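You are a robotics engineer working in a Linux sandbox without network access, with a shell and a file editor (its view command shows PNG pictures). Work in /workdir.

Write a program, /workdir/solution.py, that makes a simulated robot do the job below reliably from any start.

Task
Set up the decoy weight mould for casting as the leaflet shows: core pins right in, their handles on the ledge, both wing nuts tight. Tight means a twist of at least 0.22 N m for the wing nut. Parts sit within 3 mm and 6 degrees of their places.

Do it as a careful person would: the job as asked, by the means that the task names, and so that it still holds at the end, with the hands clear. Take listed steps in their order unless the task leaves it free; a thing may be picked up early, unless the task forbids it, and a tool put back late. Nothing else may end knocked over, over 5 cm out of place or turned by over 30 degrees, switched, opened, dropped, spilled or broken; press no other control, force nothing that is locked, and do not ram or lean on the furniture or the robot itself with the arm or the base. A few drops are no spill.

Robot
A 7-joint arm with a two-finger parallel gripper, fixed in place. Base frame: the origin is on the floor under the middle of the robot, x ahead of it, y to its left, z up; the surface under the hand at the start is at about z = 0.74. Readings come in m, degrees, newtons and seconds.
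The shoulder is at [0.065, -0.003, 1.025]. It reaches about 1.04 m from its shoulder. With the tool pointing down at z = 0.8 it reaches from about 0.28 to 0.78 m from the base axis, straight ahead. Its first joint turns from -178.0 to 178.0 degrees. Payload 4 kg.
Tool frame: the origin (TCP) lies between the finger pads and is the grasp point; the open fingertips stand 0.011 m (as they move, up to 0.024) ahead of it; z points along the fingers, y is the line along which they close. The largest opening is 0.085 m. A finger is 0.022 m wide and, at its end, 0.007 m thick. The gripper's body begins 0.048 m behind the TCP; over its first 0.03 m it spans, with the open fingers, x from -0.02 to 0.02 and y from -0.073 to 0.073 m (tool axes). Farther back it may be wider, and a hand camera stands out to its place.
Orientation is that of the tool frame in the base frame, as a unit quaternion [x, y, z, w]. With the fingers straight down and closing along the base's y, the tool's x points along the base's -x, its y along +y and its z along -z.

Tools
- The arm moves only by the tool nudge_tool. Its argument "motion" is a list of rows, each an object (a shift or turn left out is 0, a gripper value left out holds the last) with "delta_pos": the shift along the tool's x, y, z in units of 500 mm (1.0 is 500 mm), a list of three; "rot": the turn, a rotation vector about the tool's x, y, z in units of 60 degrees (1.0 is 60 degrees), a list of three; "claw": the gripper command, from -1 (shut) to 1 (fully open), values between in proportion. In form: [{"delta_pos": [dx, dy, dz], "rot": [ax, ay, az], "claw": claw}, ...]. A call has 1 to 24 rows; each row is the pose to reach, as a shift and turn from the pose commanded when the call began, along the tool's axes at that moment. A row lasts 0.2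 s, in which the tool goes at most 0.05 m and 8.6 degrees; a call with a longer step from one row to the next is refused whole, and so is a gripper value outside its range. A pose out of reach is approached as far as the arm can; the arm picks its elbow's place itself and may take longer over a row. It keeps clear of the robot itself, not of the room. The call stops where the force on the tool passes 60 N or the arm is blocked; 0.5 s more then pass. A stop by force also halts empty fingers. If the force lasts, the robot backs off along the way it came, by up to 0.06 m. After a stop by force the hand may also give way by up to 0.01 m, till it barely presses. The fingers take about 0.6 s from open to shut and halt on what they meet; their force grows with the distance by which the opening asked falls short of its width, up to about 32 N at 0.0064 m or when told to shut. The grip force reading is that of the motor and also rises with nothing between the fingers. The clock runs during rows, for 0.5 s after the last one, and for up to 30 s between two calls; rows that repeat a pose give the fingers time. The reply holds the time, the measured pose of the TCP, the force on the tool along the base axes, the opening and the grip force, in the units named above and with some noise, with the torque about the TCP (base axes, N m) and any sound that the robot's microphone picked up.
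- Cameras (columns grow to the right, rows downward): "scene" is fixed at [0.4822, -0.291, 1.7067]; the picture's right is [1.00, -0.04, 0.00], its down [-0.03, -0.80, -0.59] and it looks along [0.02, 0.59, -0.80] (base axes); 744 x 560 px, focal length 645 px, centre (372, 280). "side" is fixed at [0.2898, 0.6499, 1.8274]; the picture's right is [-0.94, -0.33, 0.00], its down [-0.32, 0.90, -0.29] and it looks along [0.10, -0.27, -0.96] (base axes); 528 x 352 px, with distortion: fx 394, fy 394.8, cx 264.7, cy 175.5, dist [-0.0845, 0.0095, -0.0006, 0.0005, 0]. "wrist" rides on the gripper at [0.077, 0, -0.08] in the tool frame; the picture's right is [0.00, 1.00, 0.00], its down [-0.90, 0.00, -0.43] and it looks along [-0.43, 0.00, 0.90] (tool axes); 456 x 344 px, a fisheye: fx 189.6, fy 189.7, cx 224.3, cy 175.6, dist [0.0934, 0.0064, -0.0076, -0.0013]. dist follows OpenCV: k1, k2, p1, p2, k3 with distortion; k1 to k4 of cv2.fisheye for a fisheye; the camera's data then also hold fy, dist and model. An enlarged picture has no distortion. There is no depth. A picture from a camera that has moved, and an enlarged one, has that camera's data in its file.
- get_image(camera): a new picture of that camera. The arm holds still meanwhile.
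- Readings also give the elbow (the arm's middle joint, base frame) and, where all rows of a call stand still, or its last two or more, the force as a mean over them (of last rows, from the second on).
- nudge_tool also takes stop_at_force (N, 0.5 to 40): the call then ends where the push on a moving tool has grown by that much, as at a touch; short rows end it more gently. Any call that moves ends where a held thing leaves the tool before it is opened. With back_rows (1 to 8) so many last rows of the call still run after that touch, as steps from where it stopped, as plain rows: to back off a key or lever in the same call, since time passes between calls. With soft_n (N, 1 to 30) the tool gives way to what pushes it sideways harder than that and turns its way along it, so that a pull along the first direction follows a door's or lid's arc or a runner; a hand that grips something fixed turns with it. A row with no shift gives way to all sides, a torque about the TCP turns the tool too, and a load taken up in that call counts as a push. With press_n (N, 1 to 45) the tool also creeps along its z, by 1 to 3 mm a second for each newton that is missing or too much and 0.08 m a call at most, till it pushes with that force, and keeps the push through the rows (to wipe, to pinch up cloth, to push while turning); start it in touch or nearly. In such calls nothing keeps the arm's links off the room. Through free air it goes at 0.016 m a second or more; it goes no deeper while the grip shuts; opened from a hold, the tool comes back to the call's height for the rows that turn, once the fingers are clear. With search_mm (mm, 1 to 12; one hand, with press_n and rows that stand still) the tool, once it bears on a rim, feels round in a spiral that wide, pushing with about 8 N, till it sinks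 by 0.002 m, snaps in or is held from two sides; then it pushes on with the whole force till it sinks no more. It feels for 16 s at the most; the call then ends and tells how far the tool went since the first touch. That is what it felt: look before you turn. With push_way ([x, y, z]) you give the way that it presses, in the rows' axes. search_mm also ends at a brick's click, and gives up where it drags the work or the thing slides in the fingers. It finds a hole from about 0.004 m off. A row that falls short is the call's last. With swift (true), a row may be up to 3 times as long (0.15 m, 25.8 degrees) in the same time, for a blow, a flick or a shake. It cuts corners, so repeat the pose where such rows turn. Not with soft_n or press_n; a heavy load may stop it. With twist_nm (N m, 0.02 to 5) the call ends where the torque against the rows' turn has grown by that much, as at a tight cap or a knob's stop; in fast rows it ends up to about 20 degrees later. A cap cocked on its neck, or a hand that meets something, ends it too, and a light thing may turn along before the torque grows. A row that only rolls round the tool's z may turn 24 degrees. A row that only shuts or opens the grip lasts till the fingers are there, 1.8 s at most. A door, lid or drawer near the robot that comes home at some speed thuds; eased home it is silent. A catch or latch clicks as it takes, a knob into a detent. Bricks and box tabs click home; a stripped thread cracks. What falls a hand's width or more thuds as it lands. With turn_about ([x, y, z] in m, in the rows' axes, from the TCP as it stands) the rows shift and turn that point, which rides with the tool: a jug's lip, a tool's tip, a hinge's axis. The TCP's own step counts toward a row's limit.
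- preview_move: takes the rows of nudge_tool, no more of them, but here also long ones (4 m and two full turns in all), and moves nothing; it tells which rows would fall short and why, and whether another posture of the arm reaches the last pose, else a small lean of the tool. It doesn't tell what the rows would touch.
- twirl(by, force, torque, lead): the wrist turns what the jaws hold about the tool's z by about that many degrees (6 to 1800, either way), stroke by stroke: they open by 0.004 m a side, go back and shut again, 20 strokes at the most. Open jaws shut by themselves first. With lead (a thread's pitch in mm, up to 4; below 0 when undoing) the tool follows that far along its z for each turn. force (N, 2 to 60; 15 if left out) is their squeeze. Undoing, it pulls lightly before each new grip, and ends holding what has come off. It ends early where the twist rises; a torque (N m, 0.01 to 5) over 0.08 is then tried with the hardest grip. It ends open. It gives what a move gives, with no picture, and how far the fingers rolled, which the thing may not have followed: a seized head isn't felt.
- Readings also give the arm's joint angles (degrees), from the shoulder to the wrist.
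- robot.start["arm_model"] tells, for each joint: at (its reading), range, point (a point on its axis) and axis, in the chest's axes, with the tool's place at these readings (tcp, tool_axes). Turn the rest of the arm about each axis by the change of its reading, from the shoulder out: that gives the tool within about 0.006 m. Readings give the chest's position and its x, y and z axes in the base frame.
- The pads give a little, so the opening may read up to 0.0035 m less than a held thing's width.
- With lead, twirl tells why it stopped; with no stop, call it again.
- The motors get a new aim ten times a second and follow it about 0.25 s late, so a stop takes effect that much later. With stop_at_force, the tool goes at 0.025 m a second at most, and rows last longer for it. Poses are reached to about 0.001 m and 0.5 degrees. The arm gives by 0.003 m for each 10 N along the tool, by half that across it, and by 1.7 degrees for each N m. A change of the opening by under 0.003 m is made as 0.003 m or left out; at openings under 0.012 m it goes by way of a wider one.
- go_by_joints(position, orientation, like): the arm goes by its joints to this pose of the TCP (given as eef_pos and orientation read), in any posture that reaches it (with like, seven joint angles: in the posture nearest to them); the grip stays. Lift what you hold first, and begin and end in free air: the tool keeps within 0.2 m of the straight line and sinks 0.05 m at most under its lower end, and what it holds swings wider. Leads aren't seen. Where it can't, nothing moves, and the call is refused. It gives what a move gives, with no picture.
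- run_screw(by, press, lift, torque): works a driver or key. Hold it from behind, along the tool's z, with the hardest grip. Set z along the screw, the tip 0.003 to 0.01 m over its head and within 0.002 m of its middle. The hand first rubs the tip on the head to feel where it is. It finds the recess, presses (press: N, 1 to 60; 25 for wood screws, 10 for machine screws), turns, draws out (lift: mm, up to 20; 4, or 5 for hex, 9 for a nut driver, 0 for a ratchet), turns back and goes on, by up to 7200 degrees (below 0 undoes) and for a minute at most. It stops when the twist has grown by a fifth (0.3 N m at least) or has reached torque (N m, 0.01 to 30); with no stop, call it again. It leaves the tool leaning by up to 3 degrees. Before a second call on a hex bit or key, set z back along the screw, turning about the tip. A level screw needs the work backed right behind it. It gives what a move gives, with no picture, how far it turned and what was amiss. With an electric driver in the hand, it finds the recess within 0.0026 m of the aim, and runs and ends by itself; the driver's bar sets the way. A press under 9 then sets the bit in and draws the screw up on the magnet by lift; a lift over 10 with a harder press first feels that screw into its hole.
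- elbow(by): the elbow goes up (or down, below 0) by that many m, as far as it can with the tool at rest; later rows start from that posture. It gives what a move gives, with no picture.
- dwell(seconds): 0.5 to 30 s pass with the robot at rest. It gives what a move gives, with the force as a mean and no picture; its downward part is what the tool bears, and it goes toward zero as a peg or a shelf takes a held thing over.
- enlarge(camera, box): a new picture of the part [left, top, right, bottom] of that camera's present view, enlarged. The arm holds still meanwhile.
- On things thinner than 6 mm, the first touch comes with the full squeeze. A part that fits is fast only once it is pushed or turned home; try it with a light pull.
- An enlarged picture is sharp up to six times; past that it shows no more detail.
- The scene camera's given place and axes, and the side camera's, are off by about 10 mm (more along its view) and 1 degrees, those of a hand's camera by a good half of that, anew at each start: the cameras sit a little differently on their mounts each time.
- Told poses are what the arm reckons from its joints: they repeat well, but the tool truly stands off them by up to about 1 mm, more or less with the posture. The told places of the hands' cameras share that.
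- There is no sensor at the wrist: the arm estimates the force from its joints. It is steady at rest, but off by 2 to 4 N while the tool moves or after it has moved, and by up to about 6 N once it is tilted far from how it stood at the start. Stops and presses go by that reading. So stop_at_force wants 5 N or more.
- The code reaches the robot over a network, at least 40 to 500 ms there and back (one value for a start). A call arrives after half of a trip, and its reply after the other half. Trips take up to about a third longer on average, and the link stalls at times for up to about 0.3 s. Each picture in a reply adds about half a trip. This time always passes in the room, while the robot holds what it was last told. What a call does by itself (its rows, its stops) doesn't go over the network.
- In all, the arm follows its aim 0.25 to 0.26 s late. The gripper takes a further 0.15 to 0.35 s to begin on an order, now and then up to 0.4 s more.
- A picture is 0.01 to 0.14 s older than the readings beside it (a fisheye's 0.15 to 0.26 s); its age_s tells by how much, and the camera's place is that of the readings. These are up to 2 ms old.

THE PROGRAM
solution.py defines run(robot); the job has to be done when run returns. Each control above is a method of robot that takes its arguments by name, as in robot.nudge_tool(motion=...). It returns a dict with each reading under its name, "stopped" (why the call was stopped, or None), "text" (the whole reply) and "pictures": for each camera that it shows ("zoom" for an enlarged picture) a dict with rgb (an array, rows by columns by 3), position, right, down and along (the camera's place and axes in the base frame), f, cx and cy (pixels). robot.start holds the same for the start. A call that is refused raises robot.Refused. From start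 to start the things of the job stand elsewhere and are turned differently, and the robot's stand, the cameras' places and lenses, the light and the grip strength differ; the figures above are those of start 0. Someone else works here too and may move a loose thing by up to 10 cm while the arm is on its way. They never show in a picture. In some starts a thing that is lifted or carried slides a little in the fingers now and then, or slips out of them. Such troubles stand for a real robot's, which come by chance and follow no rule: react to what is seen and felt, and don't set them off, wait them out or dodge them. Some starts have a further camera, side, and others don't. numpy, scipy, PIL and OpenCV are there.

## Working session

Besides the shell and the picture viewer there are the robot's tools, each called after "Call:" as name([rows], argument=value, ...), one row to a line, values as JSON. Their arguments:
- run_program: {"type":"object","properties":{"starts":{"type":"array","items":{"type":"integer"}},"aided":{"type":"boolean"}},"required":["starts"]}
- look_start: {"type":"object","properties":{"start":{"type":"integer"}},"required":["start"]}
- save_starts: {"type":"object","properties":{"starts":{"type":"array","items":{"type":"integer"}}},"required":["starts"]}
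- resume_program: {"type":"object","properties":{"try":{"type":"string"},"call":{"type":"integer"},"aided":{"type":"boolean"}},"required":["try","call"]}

Start 0 reads:
t: 0.0
eef_pos: [0.2557, 0.3824, 1.0644]
orientation: [0.002, 1.0, 0.0, 0.001]
wrist_force: [0.0, 0.0, 0.0]
ft_torque: [0.0, 0.0, 0.0]
gripper_width: 0.0851
grip_force: 0.1
joint angles: [60.6, 16.7, -3.0, 83.3, 1.0, 80.1, 116.2]
elbow: [0.124, 0.1019, 1.428]
chest position: [0.0, 0.0, 1.0249]
chest axes: [[1.0, 0.0, 0.0], [0.0, 1.0, 0.0], [0.0, 0.0, 1.0]]
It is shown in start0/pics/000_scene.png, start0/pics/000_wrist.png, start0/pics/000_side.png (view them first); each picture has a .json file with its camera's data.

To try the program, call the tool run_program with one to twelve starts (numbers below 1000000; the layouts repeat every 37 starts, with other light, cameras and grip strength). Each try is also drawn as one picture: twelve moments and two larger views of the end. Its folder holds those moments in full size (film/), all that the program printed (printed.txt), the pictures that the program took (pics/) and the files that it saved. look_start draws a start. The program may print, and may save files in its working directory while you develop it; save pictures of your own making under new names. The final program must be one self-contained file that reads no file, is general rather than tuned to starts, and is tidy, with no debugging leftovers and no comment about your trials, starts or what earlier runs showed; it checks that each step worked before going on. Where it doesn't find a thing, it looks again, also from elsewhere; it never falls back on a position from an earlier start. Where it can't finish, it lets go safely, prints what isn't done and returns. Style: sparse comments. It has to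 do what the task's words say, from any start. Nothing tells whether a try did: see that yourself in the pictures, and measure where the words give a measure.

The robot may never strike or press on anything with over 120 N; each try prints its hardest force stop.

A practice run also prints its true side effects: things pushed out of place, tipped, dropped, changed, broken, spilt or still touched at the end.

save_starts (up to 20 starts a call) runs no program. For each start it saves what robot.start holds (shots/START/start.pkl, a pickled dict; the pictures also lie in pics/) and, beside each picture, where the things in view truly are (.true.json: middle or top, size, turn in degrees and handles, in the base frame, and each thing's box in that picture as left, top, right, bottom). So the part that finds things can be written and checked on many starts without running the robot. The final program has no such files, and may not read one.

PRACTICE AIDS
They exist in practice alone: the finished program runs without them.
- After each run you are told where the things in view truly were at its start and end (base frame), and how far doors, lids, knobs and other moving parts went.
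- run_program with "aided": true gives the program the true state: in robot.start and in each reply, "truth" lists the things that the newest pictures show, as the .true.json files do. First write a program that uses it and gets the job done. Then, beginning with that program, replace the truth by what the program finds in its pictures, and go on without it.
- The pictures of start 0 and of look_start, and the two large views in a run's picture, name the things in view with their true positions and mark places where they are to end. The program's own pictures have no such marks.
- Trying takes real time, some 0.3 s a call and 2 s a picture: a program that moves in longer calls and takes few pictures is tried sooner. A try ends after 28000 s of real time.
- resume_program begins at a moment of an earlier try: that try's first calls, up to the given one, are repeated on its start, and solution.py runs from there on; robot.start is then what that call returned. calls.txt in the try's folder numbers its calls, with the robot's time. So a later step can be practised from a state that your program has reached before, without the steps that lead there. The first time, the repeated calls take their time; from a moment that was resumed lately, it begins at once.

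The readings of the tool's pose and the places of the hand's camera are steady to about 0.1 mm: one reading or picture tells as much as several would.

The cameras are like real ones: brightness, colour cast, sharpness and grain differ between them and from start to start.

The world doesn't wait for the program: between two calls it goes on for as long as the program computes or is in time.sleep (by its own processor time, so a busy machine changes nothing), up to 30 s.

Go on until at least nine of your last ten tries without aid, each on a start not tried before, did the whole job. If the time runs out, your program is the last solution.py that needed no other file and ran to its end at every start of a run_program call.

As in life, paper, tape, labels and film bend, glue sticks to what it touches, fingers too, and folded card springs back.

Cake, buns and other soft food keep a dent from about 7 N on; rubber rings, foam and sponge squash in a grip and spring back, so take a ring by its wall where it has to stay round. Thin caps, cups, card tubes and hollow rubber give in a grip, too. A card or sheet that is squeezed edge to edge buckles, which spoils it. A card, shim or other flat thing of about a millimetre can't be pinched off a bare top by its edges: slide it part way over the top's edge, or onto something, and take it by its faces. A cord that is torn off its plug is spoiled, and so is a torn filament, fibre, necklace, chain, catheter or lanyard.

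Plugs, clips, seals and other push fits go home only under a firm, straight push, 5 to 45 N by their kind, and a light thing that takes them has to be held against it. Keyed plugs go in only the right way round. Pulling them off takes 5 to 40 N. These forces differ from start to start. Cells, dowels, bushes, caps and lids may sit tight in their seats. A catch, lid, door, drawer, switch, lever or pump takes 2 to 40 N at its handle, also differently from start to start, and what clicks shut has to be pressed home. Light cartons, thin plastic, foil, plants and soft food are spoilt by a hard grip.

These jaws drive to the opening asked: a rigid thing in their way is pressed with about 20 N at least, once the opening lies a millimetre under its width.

```bash
cd /workdir; ls -laR . | head -50; for f in start0/pics/*.json; do echo $f; cat $f; echo; done; nproc; free -g; python3 -V; pip list 2>/dev/null | head -50
```

```text
.:
total 16
drwxr-xr-x  4 agent agent 4096 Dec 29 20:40 .
drwxr-xr-x 22 root  root  4096 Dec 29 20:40 ..
drwxr-xr-x  2 agent agent 4096 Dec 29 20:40 pics
drwxr-xr-x  3 agent agent 4096 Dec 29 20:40 start0

./pics:
total 8
drwxr-xr-x 2 agent agent 4096 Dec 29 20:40 .
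drwxr-xr-x 4 agent agent 4096 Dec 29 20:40 ..

./start0:
total 12
drwxr-xr-x 3 agent agent 4096 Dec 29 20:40 .
drwxr-xr-x 4 agent agent 4096 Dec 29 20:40 ..
drwxr-xr-x 2 agent agent 4096 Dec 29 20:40 pics

./start0/pics:
total 1208
drwxr-xr-x 2 agent agent   4096 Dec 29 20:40 .
drwxr-xr-x 3 agent agent   4096 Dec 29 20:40 ..
-rw-r--r-- 1 agent agent    197 Jan  1  1970 000_scene.json
-rw-r--r-- 1 agent agent 677765 Jan  1  1970 000_scene.png
-rw-r--r-- 1 agent agent    278 Jan  1  1970 000_side.json
-rw-r--r-- 1 agent agent 305185 Jan  1  1970 000_side.png
-rw-r--r-- 1 agent agent    274 Jan  1  1970 000_wrist.json
-rw-r--r-- 1 agent agent 226779 Jan  1  1970 000_wrist.png
start0/pics/000_scene.json
{"position": [0.4822, -0.291, 1.7067], "right": [0.9992, -0.0396, 0.0], "down": [-0.0319, -0.804, -0.5938], "along": [0.0235, 0.5933, -0.8046], "f": 644.7, "cx": 372.0, "cy": 280.0, "age_s": 0.098}
start0/pics/000_side.json
{"position": [0.2898, 0.6499, 1.8274], "right": [-0.9424, -0.3346, 0.0], "down": [-0.3202, 0.9017, -0.2905], "along": [0.0972, -0.2738, -0.9569], "f": 394.0, "cx": 264.7, "cy": 175.5, "fy": 394.8, "dist": [-0.0845, 0.0095, -0.0006, 0.0005, 0], "model": "radial", "age_s": 0.076}
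start0/pics/000_wrist.json
{"position": [0.1793, 0.3815, 1.1435], "right": [0.0023, 1.0, -0.0018], "down": [0.9027, -0.0013, 0.4304], "along": [0.4304, -0.0026, -0.9027], "f": 189.6, "cx": 224.3, "cy": 175.6, "fy": 189.7, "dist": [0.0934, 0.0064, -0.0076, -0.0013], "model": "fisheye", "age_s": 0.249}
2
               total        used        free      shared  buff/cache   available
Mem:               3           0           3           0           0           3
Swap:              0           0           0
Python 3.13.15
```

View /workdir/start0/pics/000_scene.png

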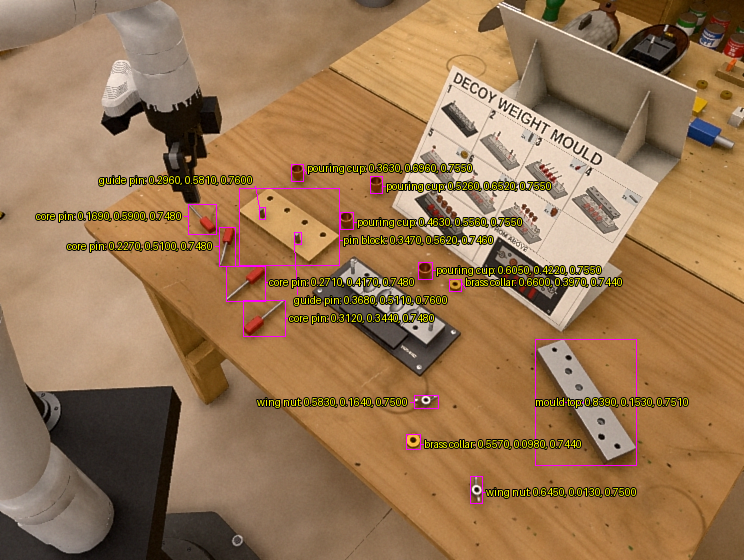

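View /workdir/start0/pics/000_wrist.png

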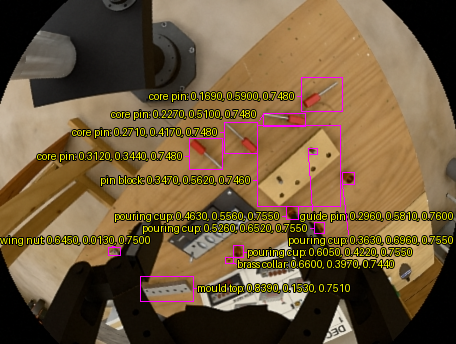

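View /workdir/start0/pics/000_side.png

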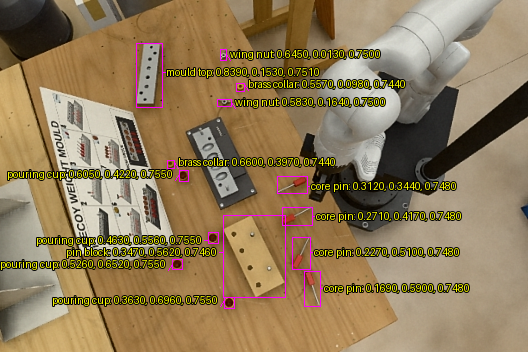

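```bash
cd /workdir; cat > solution.py <<'E'
import numpy as np
from PIL import Image
def run(robot):
    s=robot.start
    print({k:v for k,v in s.items() if k not in('pictures',)})
    for box in ([390,50,660,330],[430,90,560,190],[520,130,650,250],[400,130,530,230],[480,180,600,280],[385,180,500,280],[470,230,590,330],[300,245,470,385],[180,170,360,345],[520,330,660,470],[390,380,500,510]):
        r=robot.enlarge(camera='scene',box=box)
        print(r['text'], {k:(v if k!='rgb' else v.shape) for k,v in r['pictures']['zoom'].items()})
E
```

```text
(no output)
```

Call:
run_program(starts=[0], aided=true)

```text
start 0: the program ran to its end; ended at 8 s after 11 calls; force stops 0; side effects: none; picture: runs/001_start0/film.png
truly, at the start (base frame, m): guide pin middle [0.296, 0.581, 0.76], turned -44.0 degrees; guide pin middle [0.368, 0.511, 0.76], turned -44.0 degrees; core pin middle [0.169, 0.59, 0.748], turned 38.0 degrees; pouring cup middle [0.463, 0.556, 0.755], turned 3.0 degrees; core pin middle [0.227, 0.51, 0.748], turned 173.0 degrees; pouring cup middle [0.526, 0.652, 0.755], turned -75.0 degrees; core pin middle [0.271, 0.417, 0.748], turned 137.0 degrees; pouring cup middle [0.605, 0.422, 0.755], turned -33.0 degrees; core pin middle [0.312, 0.344, 0.748], turned -45.0 degrees; pouring cup middle [0.363, 0.696, 0.755], turned -158.0 degrees; mould top middle [0.839, 0.153, 0.751], turned 109.0 degrees; brass collar middle [0.66, 0.397, 0.744], turned -163.0 degrees; brass collar middle [0.557, 0.098, 0.744], turned -126.0 degrees; wing nut middle [0.583, 0.164, 0.75], turned -171.0 degrees; wing nut middle [0.645, 0.013, 0.75], turned 89.0 degrees; pin block middle [0.347, 0.562, 0.746], turned -44.0 degrees
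truly, at the end (base frame, m): guide pin middle [0.296, 0.581, 0.76], turned -44.0 degrees; guide pin middle [0.368, 0.511, 0.76], turned -44.0 degrees; core pin middle [0.169, 0.59, 0.748], turned 38.0 degrees; pouring cup middle [0.463, 0.556, 0.755], turned 3.0 degrees; core pin middle [0.227, 0.51, 0.748], turned 173.0 degrees; pouring cup middle [0.526, 0.652, 0.755], turned -75.0 degrees; core pin middle [0.271, 0.417, 0.748], turned 137.0 degrees; pouring cup middle [0.605, 0.422, 0.755], turned -33.0 degrees; core pin middle [0.312, 0.344, 0.748], turned -45.0 degrees; pouring cup middle [0.363, 0.696, 0.755], turned -158.0 degrees; mould top middle [0.839, 0.153, 0.751], turned 109.0 degrees; brass collar middle [0.66, 0.397, 0.744], turned -163.0 degrees; brass collar middle [0.557, 0.098, 0.744], turned -126.0 degrees; wing nut middle [0.583, 0.164, 0.75], turned -171.0 degrees; wing nut middle [0.645, 0.013, 0.75], turned 89.0 degrees; pin block middle [0.347, 0.562, 0.746], turned -44.0 degrees
cy': 700.0, 'age_s': 0.104, 'rgb': (560, 744, 3)}
5.60 times; it has an f, cx and cy of its own {'position': array([ 0.4822, -0.291 ,  1.7067]), 'right': array([ 0.9992, -0.0396,  0.    ]), 'down': array([-0.0319, -0.804 , -0.5938]), 'along': array([ 0.0235,  0.5933, -0.8046]), 'f': 3610.5, 'cx': -148.8, 'cy': 840.0, 'age_s': 0.118, 'rgb': (560, 744, 3)}
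5.60 times; it has an f, cx and cy of its own {'position': array([ 0.4822, -0.291 ,  1.7067]), 'right': array([ 0.9992, -0.0396,  0.    ]), 'down': array([-0.0319, -0.804 , -0.5938]), 'along': array([ 0.0235,  0.5933, -0.8046]), 'f': 3610.5, 'cx': -568.8, 'cy': 560.0, 'age_s': 0.092, 'rgb': (560, 744, 3)}
5.60 times; it has an f, cx and cy of its own {'position': array([ 0.4822, -0.291 ,  1.7067]), 'right': array([ 0.9992, -0.0396,  0.    ]), 'down': array([-0.0319, -0.804 , -0.5938]), 'along': array([ 0.0235,  0.5933, -0.8046]), 'f': 3610.5, 'cx': -22.8, 'cy': 560.0, 'age_s': 0.09, 'rgb': (560, 744, 3)}
5.60 times; it has an f, cx and cy of its own {'position': array([ 0.4822, -0.291 ,  1.7067]), 'right': array([ 0.9992, -0.0396,  0.    ]), 'down': array([-0.0319, -0.804 , -0.5938]), 'along': array([ 0.0235,  0.5933, -0.8046]), 'f': 3610.5, 'cx': -512.8, 'cy': 280.0, 'age_s': 0.078, 'rgb': (560, 744, 3)}
4.00 times; it has an f, cx and cy of its own {'position': array([ 0.4822, -0.291 ,  1.7067]), 'right': array([ 0.9992, -0.0396,  0.    ]), 'down': array([-0.0319, -0.804 , -0.5938]), 'along': array([ 0.0235,  0.5933, -0.8046]), 'f': 2578.9, 'cx': 320.0, 'cy': 140.0, 'age_s': 0.082, 'rgb': (560, 744, 3)}
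3.20 times; it has an f, cx and cy of its own {'position': array([ 0.4822, -0.291 ,  1.7067]), 'right': array([ 0.9992, -0.0396,  0.    ]), 'down': array([-0.0319, -0.804 , -0.5938]), 'along': array([ 0.0235,  0.5933, -0.8046]), 'f': 2063.1, 'cx': 698.4, 'cy': 352.0, 'age_s': 0.1, 'rgb': (560, 744, 3)}
4.00 times; it has an f, cx and cy of its own {'position': array([ 0.4822, -0.291 ,  1.7067]), 'right': array([ 0.9992, -0.0396,  0.    ]), 'down': array([-0.0319, -0.804 , -0.5938]), 'along': array([ 0.0235,  0.5933, -0.8046]), 'f': 2578.9, 'cx': -500.0, 'cy': -200.0, 'age_s': 0.068, 'rgb': (560, 744, 3)}
4.31 times; it has an f, cx and cy of its own {'position': array([ 0.4822, -0.291 ,  1.7067]), 'right': array([ 0.9992, -0.0396,  0.    ]), 'down': array([-0.0319, -0.804 , -0.5938]), 'along': array([ 0.0235,  0.5933, -0.8046]), 'f': 2777.3, 'cx': 57.5, 'cy': -430.8, 'age_s': 0.082, 'rgb': (560, 744, 3)}
```

Call:
save_starts(starts=[0,1,2,3,4,5,6,7,8,9,10,11,12,13,14,15,16,17,18,19])

```text
shots/0: start.pkl, pics/000_scene.true.json, pics/000_wrist.true.json, pics/000_side.true.json
shots/1: start.pkl, pics/000_scene.true.json, pics/000_wrist.true.json, pics/000_side.true.json
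shots/2: start.pkl, pics/000_scene.true.json, pics/000_wrist.true.json, pics/000_side.true.json
shots/3: start.pkl, pics/000_scene.true.json, pics/000_wrist.true.json, pics/000_side.true.json
shots/4: start.pkl, pics/000_scene.true.json, pics/000_wrist.true.json, pics/000_side.true.json
shots/5: start.pkl, pics/000_scene.true.json, pics/000_wrist.true.json, pics/000_side.true.json
shots/6: start.pkl, pics/000_scene.true.json, pics/000_wrist.true.json, pics/000_side.true.json
shots/7: start.pkl, pics/000_scene.true.json, pics/000_wrist.true.json, pics/000_side.true.json
shots/8: start.pkl, pics/000_scene.true.json, pics/000_wrist.true.json, pics/000_side.true.json
shots/9: start.pkl, pics/000_scene.true.json, pics/000_wrist.true.json, pics/000_side.true.json
shots/10: start.pkl, pics/000_scene.true.json, pics/000_wrist.true.json, pics/000_side.true.json
shots/11: start.pkl, pics/000_scene.true.json, pics/000_wrist.true.json, pics/000_side.true.json
shots/12: start.pkl, pics/000_scene.true.json, pics/000_wrist.true.json, pics/000_side.true.json
shots/13: start.pkl, pics/000_scene.true.json, pics/000_wrist.true.json, pics/000_side.true.json
shots/14: start.pkl, pics/000_scene.true.json, pics/000_wrist.true.json, pics/000_side.true.json
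shots/15: start.pkl, pics/000_scene.true.json, pics/000_wrist.true.json, pics/000_side.true.json
shots/16: start.pkl, pics/000_scene.true.json, pics/000_wrist.true.json, pics/000_side.true.json
shots/17: start.pkl, pics/000_scene.true.json, pics/000_wrist.true.json, pics/000_side.true.json
shots/18: start.pkl, pics/000_scene.true.json, pics/000_wrist.true.json, pics/000_side.true.json
shots/19: start.pkl, pics/000_scene.true.json, pics/000_wrist.true.json, pics/000_side.true.json
```

```bash
cd /workdir; ls -R runs/001_start0; head -c 6000 runs/001_start0/printed.txt; cat runs/001_start0/calls.txt; cat shots/0/pics/000_scene.true.json
```

```text
runs/001_start0:
calls.txt
film
film.png
pics
printed.txt
solution.py

runs/001_start0/film:
00_0s.png
01_0s.png
02_0s.png
03_6s.png
04_6s.png
05_6s.png
06_6s.png
07_6s.png
08_6s.png
09_8s.png
10_8s.png
11_8s.png

runs/001_start0/pics:
000_scene.json
000_scene.png
000_side.json
000_side.png
000_wrist.json
000_wrist.png
001_zoom.json
001_zoom.png
002_zoom.json
002_zoom.png
003_zoom.json
003_zoom.png
004_zoom.json
004_zoom.png
005_zoom.json
005_zoom.png
006_zoom.json
006_zoom.png
007_zoom.json
007_zoom.png
008_zoom.json
008_zoom.png
010_zoom.json
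010_zoom.png
011_zoom.json
011_zoom.png
012_zoom.json
012_zoom.png
{'stopped': None, 'text': 't: 0.0\neef_pos: [0.2557, 0.3824, 1.0644]\norientation: [0.002, 1.0, 0.0, 0.001]\nwrist_force: [0.0, 0.0, 0.0]\nft_torque: [0.0, 0.0, 0.0]\ngripper_width: 0.0851\ngrip_force: 0.1\njoint angles: [60.6, 16.7, -3.0, 83.3, 1.0, 80.1, 116.2]\nelbow: [0.124, 0.1019, 1.428]\nchest position: [0.0, 0.0, 1.0249]\nchest axes: [[1.0, 0.0, 0.0], [0.0, 1.0, 0.0], [0.0, 0.0, 1.0]]', 't': 0.0, 'eef_pos': [0.2557, 0.3824, 1.0644], 'orientation': [0.002, 1.0, 0.0, 0.001], 'wrist_force': [0.0, 0.0, 0.0], 'ft_torque': [0.0, 0.0, 0.0], 'gripper_width': 0.0851, 'grip_force': 0.1, 'joint angles': [60.6, 16.7, -3.0, 83.3, 1.0, 80.1, 116.2], 'elbow': [0.124, 0.1019, 1.428], 'chest position': [0.0, 0.0, 1.0249], 'chest axes': [[1.0, 0.0, 0.0], [0.0, 1.0, 0.0], [0.0, 0.0, 1.0]], 'truth': [{'name': 'guide pin', 'centre': [0.296, 0.581, 0.76], 'size': [0.01, 0.01, 0.032], 'yaw': -44.0, 'tilt': 0, 'foot_top_z': [0.744, 0.776]}, {'name': 'guide pin', 'centre': [0.368, 0.511, 0.76], 'size': [0.01, 0.01, 0.032], 'yaw': -44.0, 'tilt': 0, 'foot_top_z': [0.744, 0.776]}, {'name': 'core pin', 'centre': [0.169, 0.59, 0.748], 'size': [0.016, 0.091, 0.016], 'yaw': 38.0, 'tilt': 0, 'foot_top_z': [0.74, 0.756]}, {'name': 'pouring cup', 'centre': [0.463, 0.556, 0.755], 'size': [0.026, 0.026, 0.03], 'yaw': 3.0, 'tilt': 0, 'foot_top_z': [0.74, 0.77]}, {'name': 'core pin', 'centre': [0.227, 0.51, 0.748], 'size': [0.016, 0.091, 0.016], 'yaw': 173.0, 'tilt': 0, 'foot_top_z': [0.74, 0.756]}, {'name': 'pouring cup', 'centre': [0.526, 0.652, 0.755], 'size': [0.026, 0.026, 0.03], 'yaw': -75.0, 'tilt': 0, 'foot_top_z': [0.74, 0.77]}, {'name': 'core pin', 'centre': [0.271, 0.417, 0.748], 'size': [0.016, 0.091, 0.016], 'yaw': 137.0,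 'tilt': 0, 'foot_top_z': [0.74, 0.756]}, {'name': 'pouring cup', 'centre': [0.605, 0.422, 0.755], 'size': [0.026, 0.026, 0.03], 'yaw': -33.0, 'tilt': 0, 'foot_top_z': [0.74, 0.77]}, {'name': 'core pin', 'centre': [0.312, 0.344, 0.748], 'size': [0.016, 0.091, 0.016], 'yaw': -45.0, 'tilt': 0, 'foot_top_z': [0.74, 0.756]}, {'name': 'pouring cup', 'centre': [0.363, 0.696, 0.755], 'size': [0.026, 0.026, 0.03], 'yaw': -158.0, 'tilt': 0, 'foot_top_z': [0.74, 0.77]}, {'name': 'mould top', 'centre': [0.839, 0.153, 0.751], 'size': [0.21, 0.052, 0.022], 'yaw': 109.0, 'tilt': 0, 'foot_top_z': [0.74, 0.762]}, {'name': 'brass collar', 'centre': [0.66, 0.397, 0.744], 'size': [0.022, 0.022, 0.008], 'yaw': -163.0, 'tilt': 0, 'foot_top_z': [0.74, 0.748]}, {'name': 'brass collar', 'centre': [0.557, 0.098, 0.744], 'size': [0.022, 0.022, 0.008], 'yaw': -126.0, 'tilt': 0, 'foot_top_z': [0.74, 0.748]}, {'name': 'wing nut', 'centre': [0.583, 0.164, 0.75], 'size': [0.04, 0.017, 0.02], 'yaw': -171.0, 'tilt': 0, 'foot_top_z': [0.74, 0.76]}, {'name': 'wing nut', 'centre': [0.645, 0.013, 0.75], 'size': [0.04, 0.017, 0.02], 'yaw': 89.0, 'tilt': 0, 'foot_top_z': [0.74, 0.76]}, {'name': 'pin block', 'centre': [0.347, 0.562, 0.746], 'size': [0.2, 0.085, 0.013], 'yaw': -44.0, 'tilt': 0, 'foot_top_z': [0.74, 0.753]}], 'arm_model': {'at': [60.56, 16.66, -3.05, 83.28, 0.98, 80.08, 116.19], 'range': [[-175.0, 175.0], [-126.0, 126.0], [-175.0, 175.0], [2.0, 145.0], [-175.0, 175.0], [-117.0, 117.0], [-175.0, 175.0]], 'point': [[0.06, 0.0, -0.1284], [0.0647, -0.0026, 0.0], [0.0999, 0.0468, 0.2015], [0.1238, 0.1021, 0.4032], [0.2093, 0.2889, 0.3674], [0.2555, 0.3825, 0.3491], [0.2555, 0.3825, 0.1817]], 'axis': [[0.0, 0.0, 1.0], [-0.8709, 0.4915, 0.0], [-0.1409, -0.2497, -0.958], [-0.8947, 0.4464, 0.0153], [-0.4374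, -0.8826, 0.1723], [-0.8961, 0.4438, -0.0016], [-0.0014, 0.0008, 1.0]], 'slides': [False, False, False, False, False, False, False], 'tcp': [0.2557, 0.3824, 0.0396], 'tool_axes': [[-1.0, 0.0027, -0.0014], [0.0027, 1.0, -0.0008], [0.0014, -0.0008, -1.0]]}}
2.00 times; it has an f, cx and cy of its own {'position': array([ 0.4822, -0.291 ,  1.7067]), 'right': array([ 0.9992, -0.0396,  0.    ]), 'down': array([-0.0319, -0.804 , -0.5938]), 'along': array([ 0.0235,  0.5933, -0.8046]), 'f': 1289.4, 'cx': 66.0, 'cy': 460.0, 'age_s': 0.112, 'rgb': (560, 744, 3)}
5.60 times; it has an f, cx and cy of its own {'position': array([ 0.4822, -0.291 ,  1.7067]), 'right': array([ 0.9992, -0.0396,  0.    ]), 'down': array([-0.0319, -0.804 , -0.5938]), 'along': array([ 0.0235,  0.5933, -0.8046]), 'f': 3610.5, 'cx': -316.8, 'cy': 1064.0, 'age_s': 0.079, 'rgb': (560, 744, 3)}
4.67 times; it has an f, cx and cy of its own {'position': array([ 0.4822, -0.291 ,  1.7067]), 'right': array([ 0.9992, -0.0396,  0.    ]), 'down': array([-0.0319, -0.804 , -0.5938]), 'along': array([ 0.0235,  0.5933, -0.8046]), 'f': 3008.7, 'cx': -622.0, 'cy': 700.0, 'age_s': 0.104, 'rgb': (560, 744, 3)}
5.60 times; it has an f, cx and cy of its own {'position': array([ 0.4822, -0.291 ,  1.7067]), 'right': array([ 0.9992, -0.0396,  0.    ]), 'down': array([-0.0319, -0.804 , -0.5938]), 'along': array([ 0.0235,  0.5933, -0.8046]), 'f': 3610.5, 'cx': -148.8, 'cy': 840.0, 'age_s': 0.118, 'rgb': (560, 744, 3)}
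5.60 times; it has an f, cx and cy of its own {'position': array([ 0.4822, -0.291 ,  1.7067]), 'right': array([ 0.9992, -0.0396,  0.    ]), 'down': array([-0.0319, -0.804 , -0.5938]), 'along': array([ 0.0235,  0.5933, -0.8046]), 'f': 3610.5, 'cx': -568.8, 'cy': 560.0, 'age_s': 0.092, 'rgb': (560, 744, 3)}
5.60 times; it has an f, cx and cy of its own {'position': array([ 0.4822, -0.291 ,  1.7067]), 'right': array([ 0.9992, -0.0396,  0.    ]), 'down': array([-0.0319, -0.804 , -0.5938]), 'along': array([ 0.0235,  0.5933, -0.8046]), 'f': 3610.5, 'cx': -22.8, 'cy': 560.0, 'age_s': 0.09, 'rgb': (560, 744, 3)}
5.60 times; it has an f, cx and cy of its own {'position': array([ 0.4822, -0.291 ,  1.7067]), 'right': array([ 0.9992, -0.0396,  0.    ]), 'down': array([-0.0319, -0.804 , -0.5938]), 'along': array([ 0.0235,  0.5933, -0.8046]), 'f': 3610.5, 'cx': -512.8, 'cy': 280.0, 'age_s': 0.078, 'rgb': (560, 744, 3)}
4.00 times; it has an f, cx and cy of its own {'position': a1 0.3 s enlarge
2 1.0 s enlarge
3 1.7 s enlarge
4 2.4 s enlarge
5 3.2 s enlarge
6 3.9 s enlarge
7 4.8 s enlarge
8 5.5 s enlarge
9 6.3 s enlarge
10 7.0 s enlarge
11 7.6 s enlarge
{"time_s": 0.0, "things": [{"name": "guide pin", "centre": [0.296, 0.581, 0.76], "size": [0.01, 0.01, 0.032], "yaw": -44.0, "tilt": 0, "foot_top_z": [0.744, 0.776], "box": [259, 207, 265, 219]}, {"name": "guide pin", "centre": [0.368, 0.511, 0.76], "size": [0.01, 0.01, 0.032], "yaw": -44.0, "tilt": 0, "foot_top_z": [0.744, 0.776], "box": [294, 232, 301, 244]}, {"name": "core pin", "centre": [0.169, 0.59, 0.748], "size": [0.016, 0.091, 0.016], "yaw": 38.0, "tilt": 0, "foot_top_z": [0.74, 0.756], "box": [188, 204, 216, 234]}, {"name": "pouring cup", "centre": [0.463, 0.556, 0.755], "size": [0.026, 0.026, 0.03], "yaw": 3.0, "tilt": 0, "foot_top_z":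 [0.74, 0.77], "box": [340, 212, 353, 229]}, {"name": "core pin", "centre": [0.227, 0.51, 0.748], "size": [0.016, 0.091, 0.016], "yaw": 173.0, "tilt": 0, "foot_top_z": [0.74, 0.756], "box": [219, 227, 235, 266]}, {"name": "pouring cup", "centre": [0.526, 0.652, 0.755], "size": [0.026, 0.026, 0.03], "yaw": -75.0, "tilt": 0, "foot_top_z": [0.74, 0.77], "box": [370, 176, 382, 193]}, {"name": "core pin", "centre": [0.271, 0.417, 0.748], "size": [0.016, 0.091, 0.016], "yaw": 137.0, "tilt": 0, "foot_top_z": [0.74, 0.756], "box": [226, 266, 265, 301]}, {"name": "pouring cup", "centre": [0.605, 0.422, 0.755], "size": [0.026, 0.026, 0.03], "yaw": -33.0, "tilt": 0, "foot_top_z": [0.74, 0.77], "box": [418, 262, 432, 279]}, {"name": "core pin", "centre": [0.312, 0.344, 0.748], "size": [0.016, 0.091, 0.016], "yaw": -45.0, "tilt": 0, "foot_top_z": [0.74, 0.756], "box": [243, 300, 285, 336]}, {"name": "pouring cup", "centre": [0.363, 0.696, 0.755], "size": [0.026, 0.026, 0.03], "yaw": -158.0, "tilt": 0, "foot_top_z": [0.74, 0.77], "box": [291, 164, 303, 181]}, {"name": "mould top", "centre": [0.839, 0.153, 0.751], "size": [0.21, 0.052, 0.022], "yaw": 109.0, "tilt": 0, "foot_top_z": [0.74, 0.762], "box": [535, 339, 636, 465]}, {"name": "brass collar", "centre": [0.66, 0.397, 0.744], "size": [0.022, 0.022, 0.008], "yaw": -163.0, "tilt": 0, "foot_top_z": [0.74, 0.748], "box": [449, 279, 461, 291]}, {"name": "brass collar", "centre": [0.557, 0.098, 0.744], "size": [0.022, 0.022, 0.008], "yaw": -126.0, "tilt": 0, "foot_top_z": [0.74, 0.748], "box": [406, 434, 420, 449]}, {"name": "wing nut", "centre": [0.583, 0.164, 0.75], "size": [0.04, 0.017, 0.02], "yaw": -171.0, "tilt": 0, "foot_top_z": [0.74, 0.76], "box": [414, 395, 438, 408]}, {"name": "wing nut", "centre": [0.645, 0.013, 0.75], "size":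 [0.04, 0.017, 0.02], "yaw": 89.0, "tilt": 0, "foot_top_z": [0.74, 0.76], "box": [470, 476, 482, 503]}, {"name": "pin block", "centre": [0.347, 0.562, 0.746], "size": [0.2, 0.085, 0.013], "yaw": -44.0, "tilt": 0, "foot_top_z": [0.74, 0.753], "box": [239, 188, 339, 265]}]}
```

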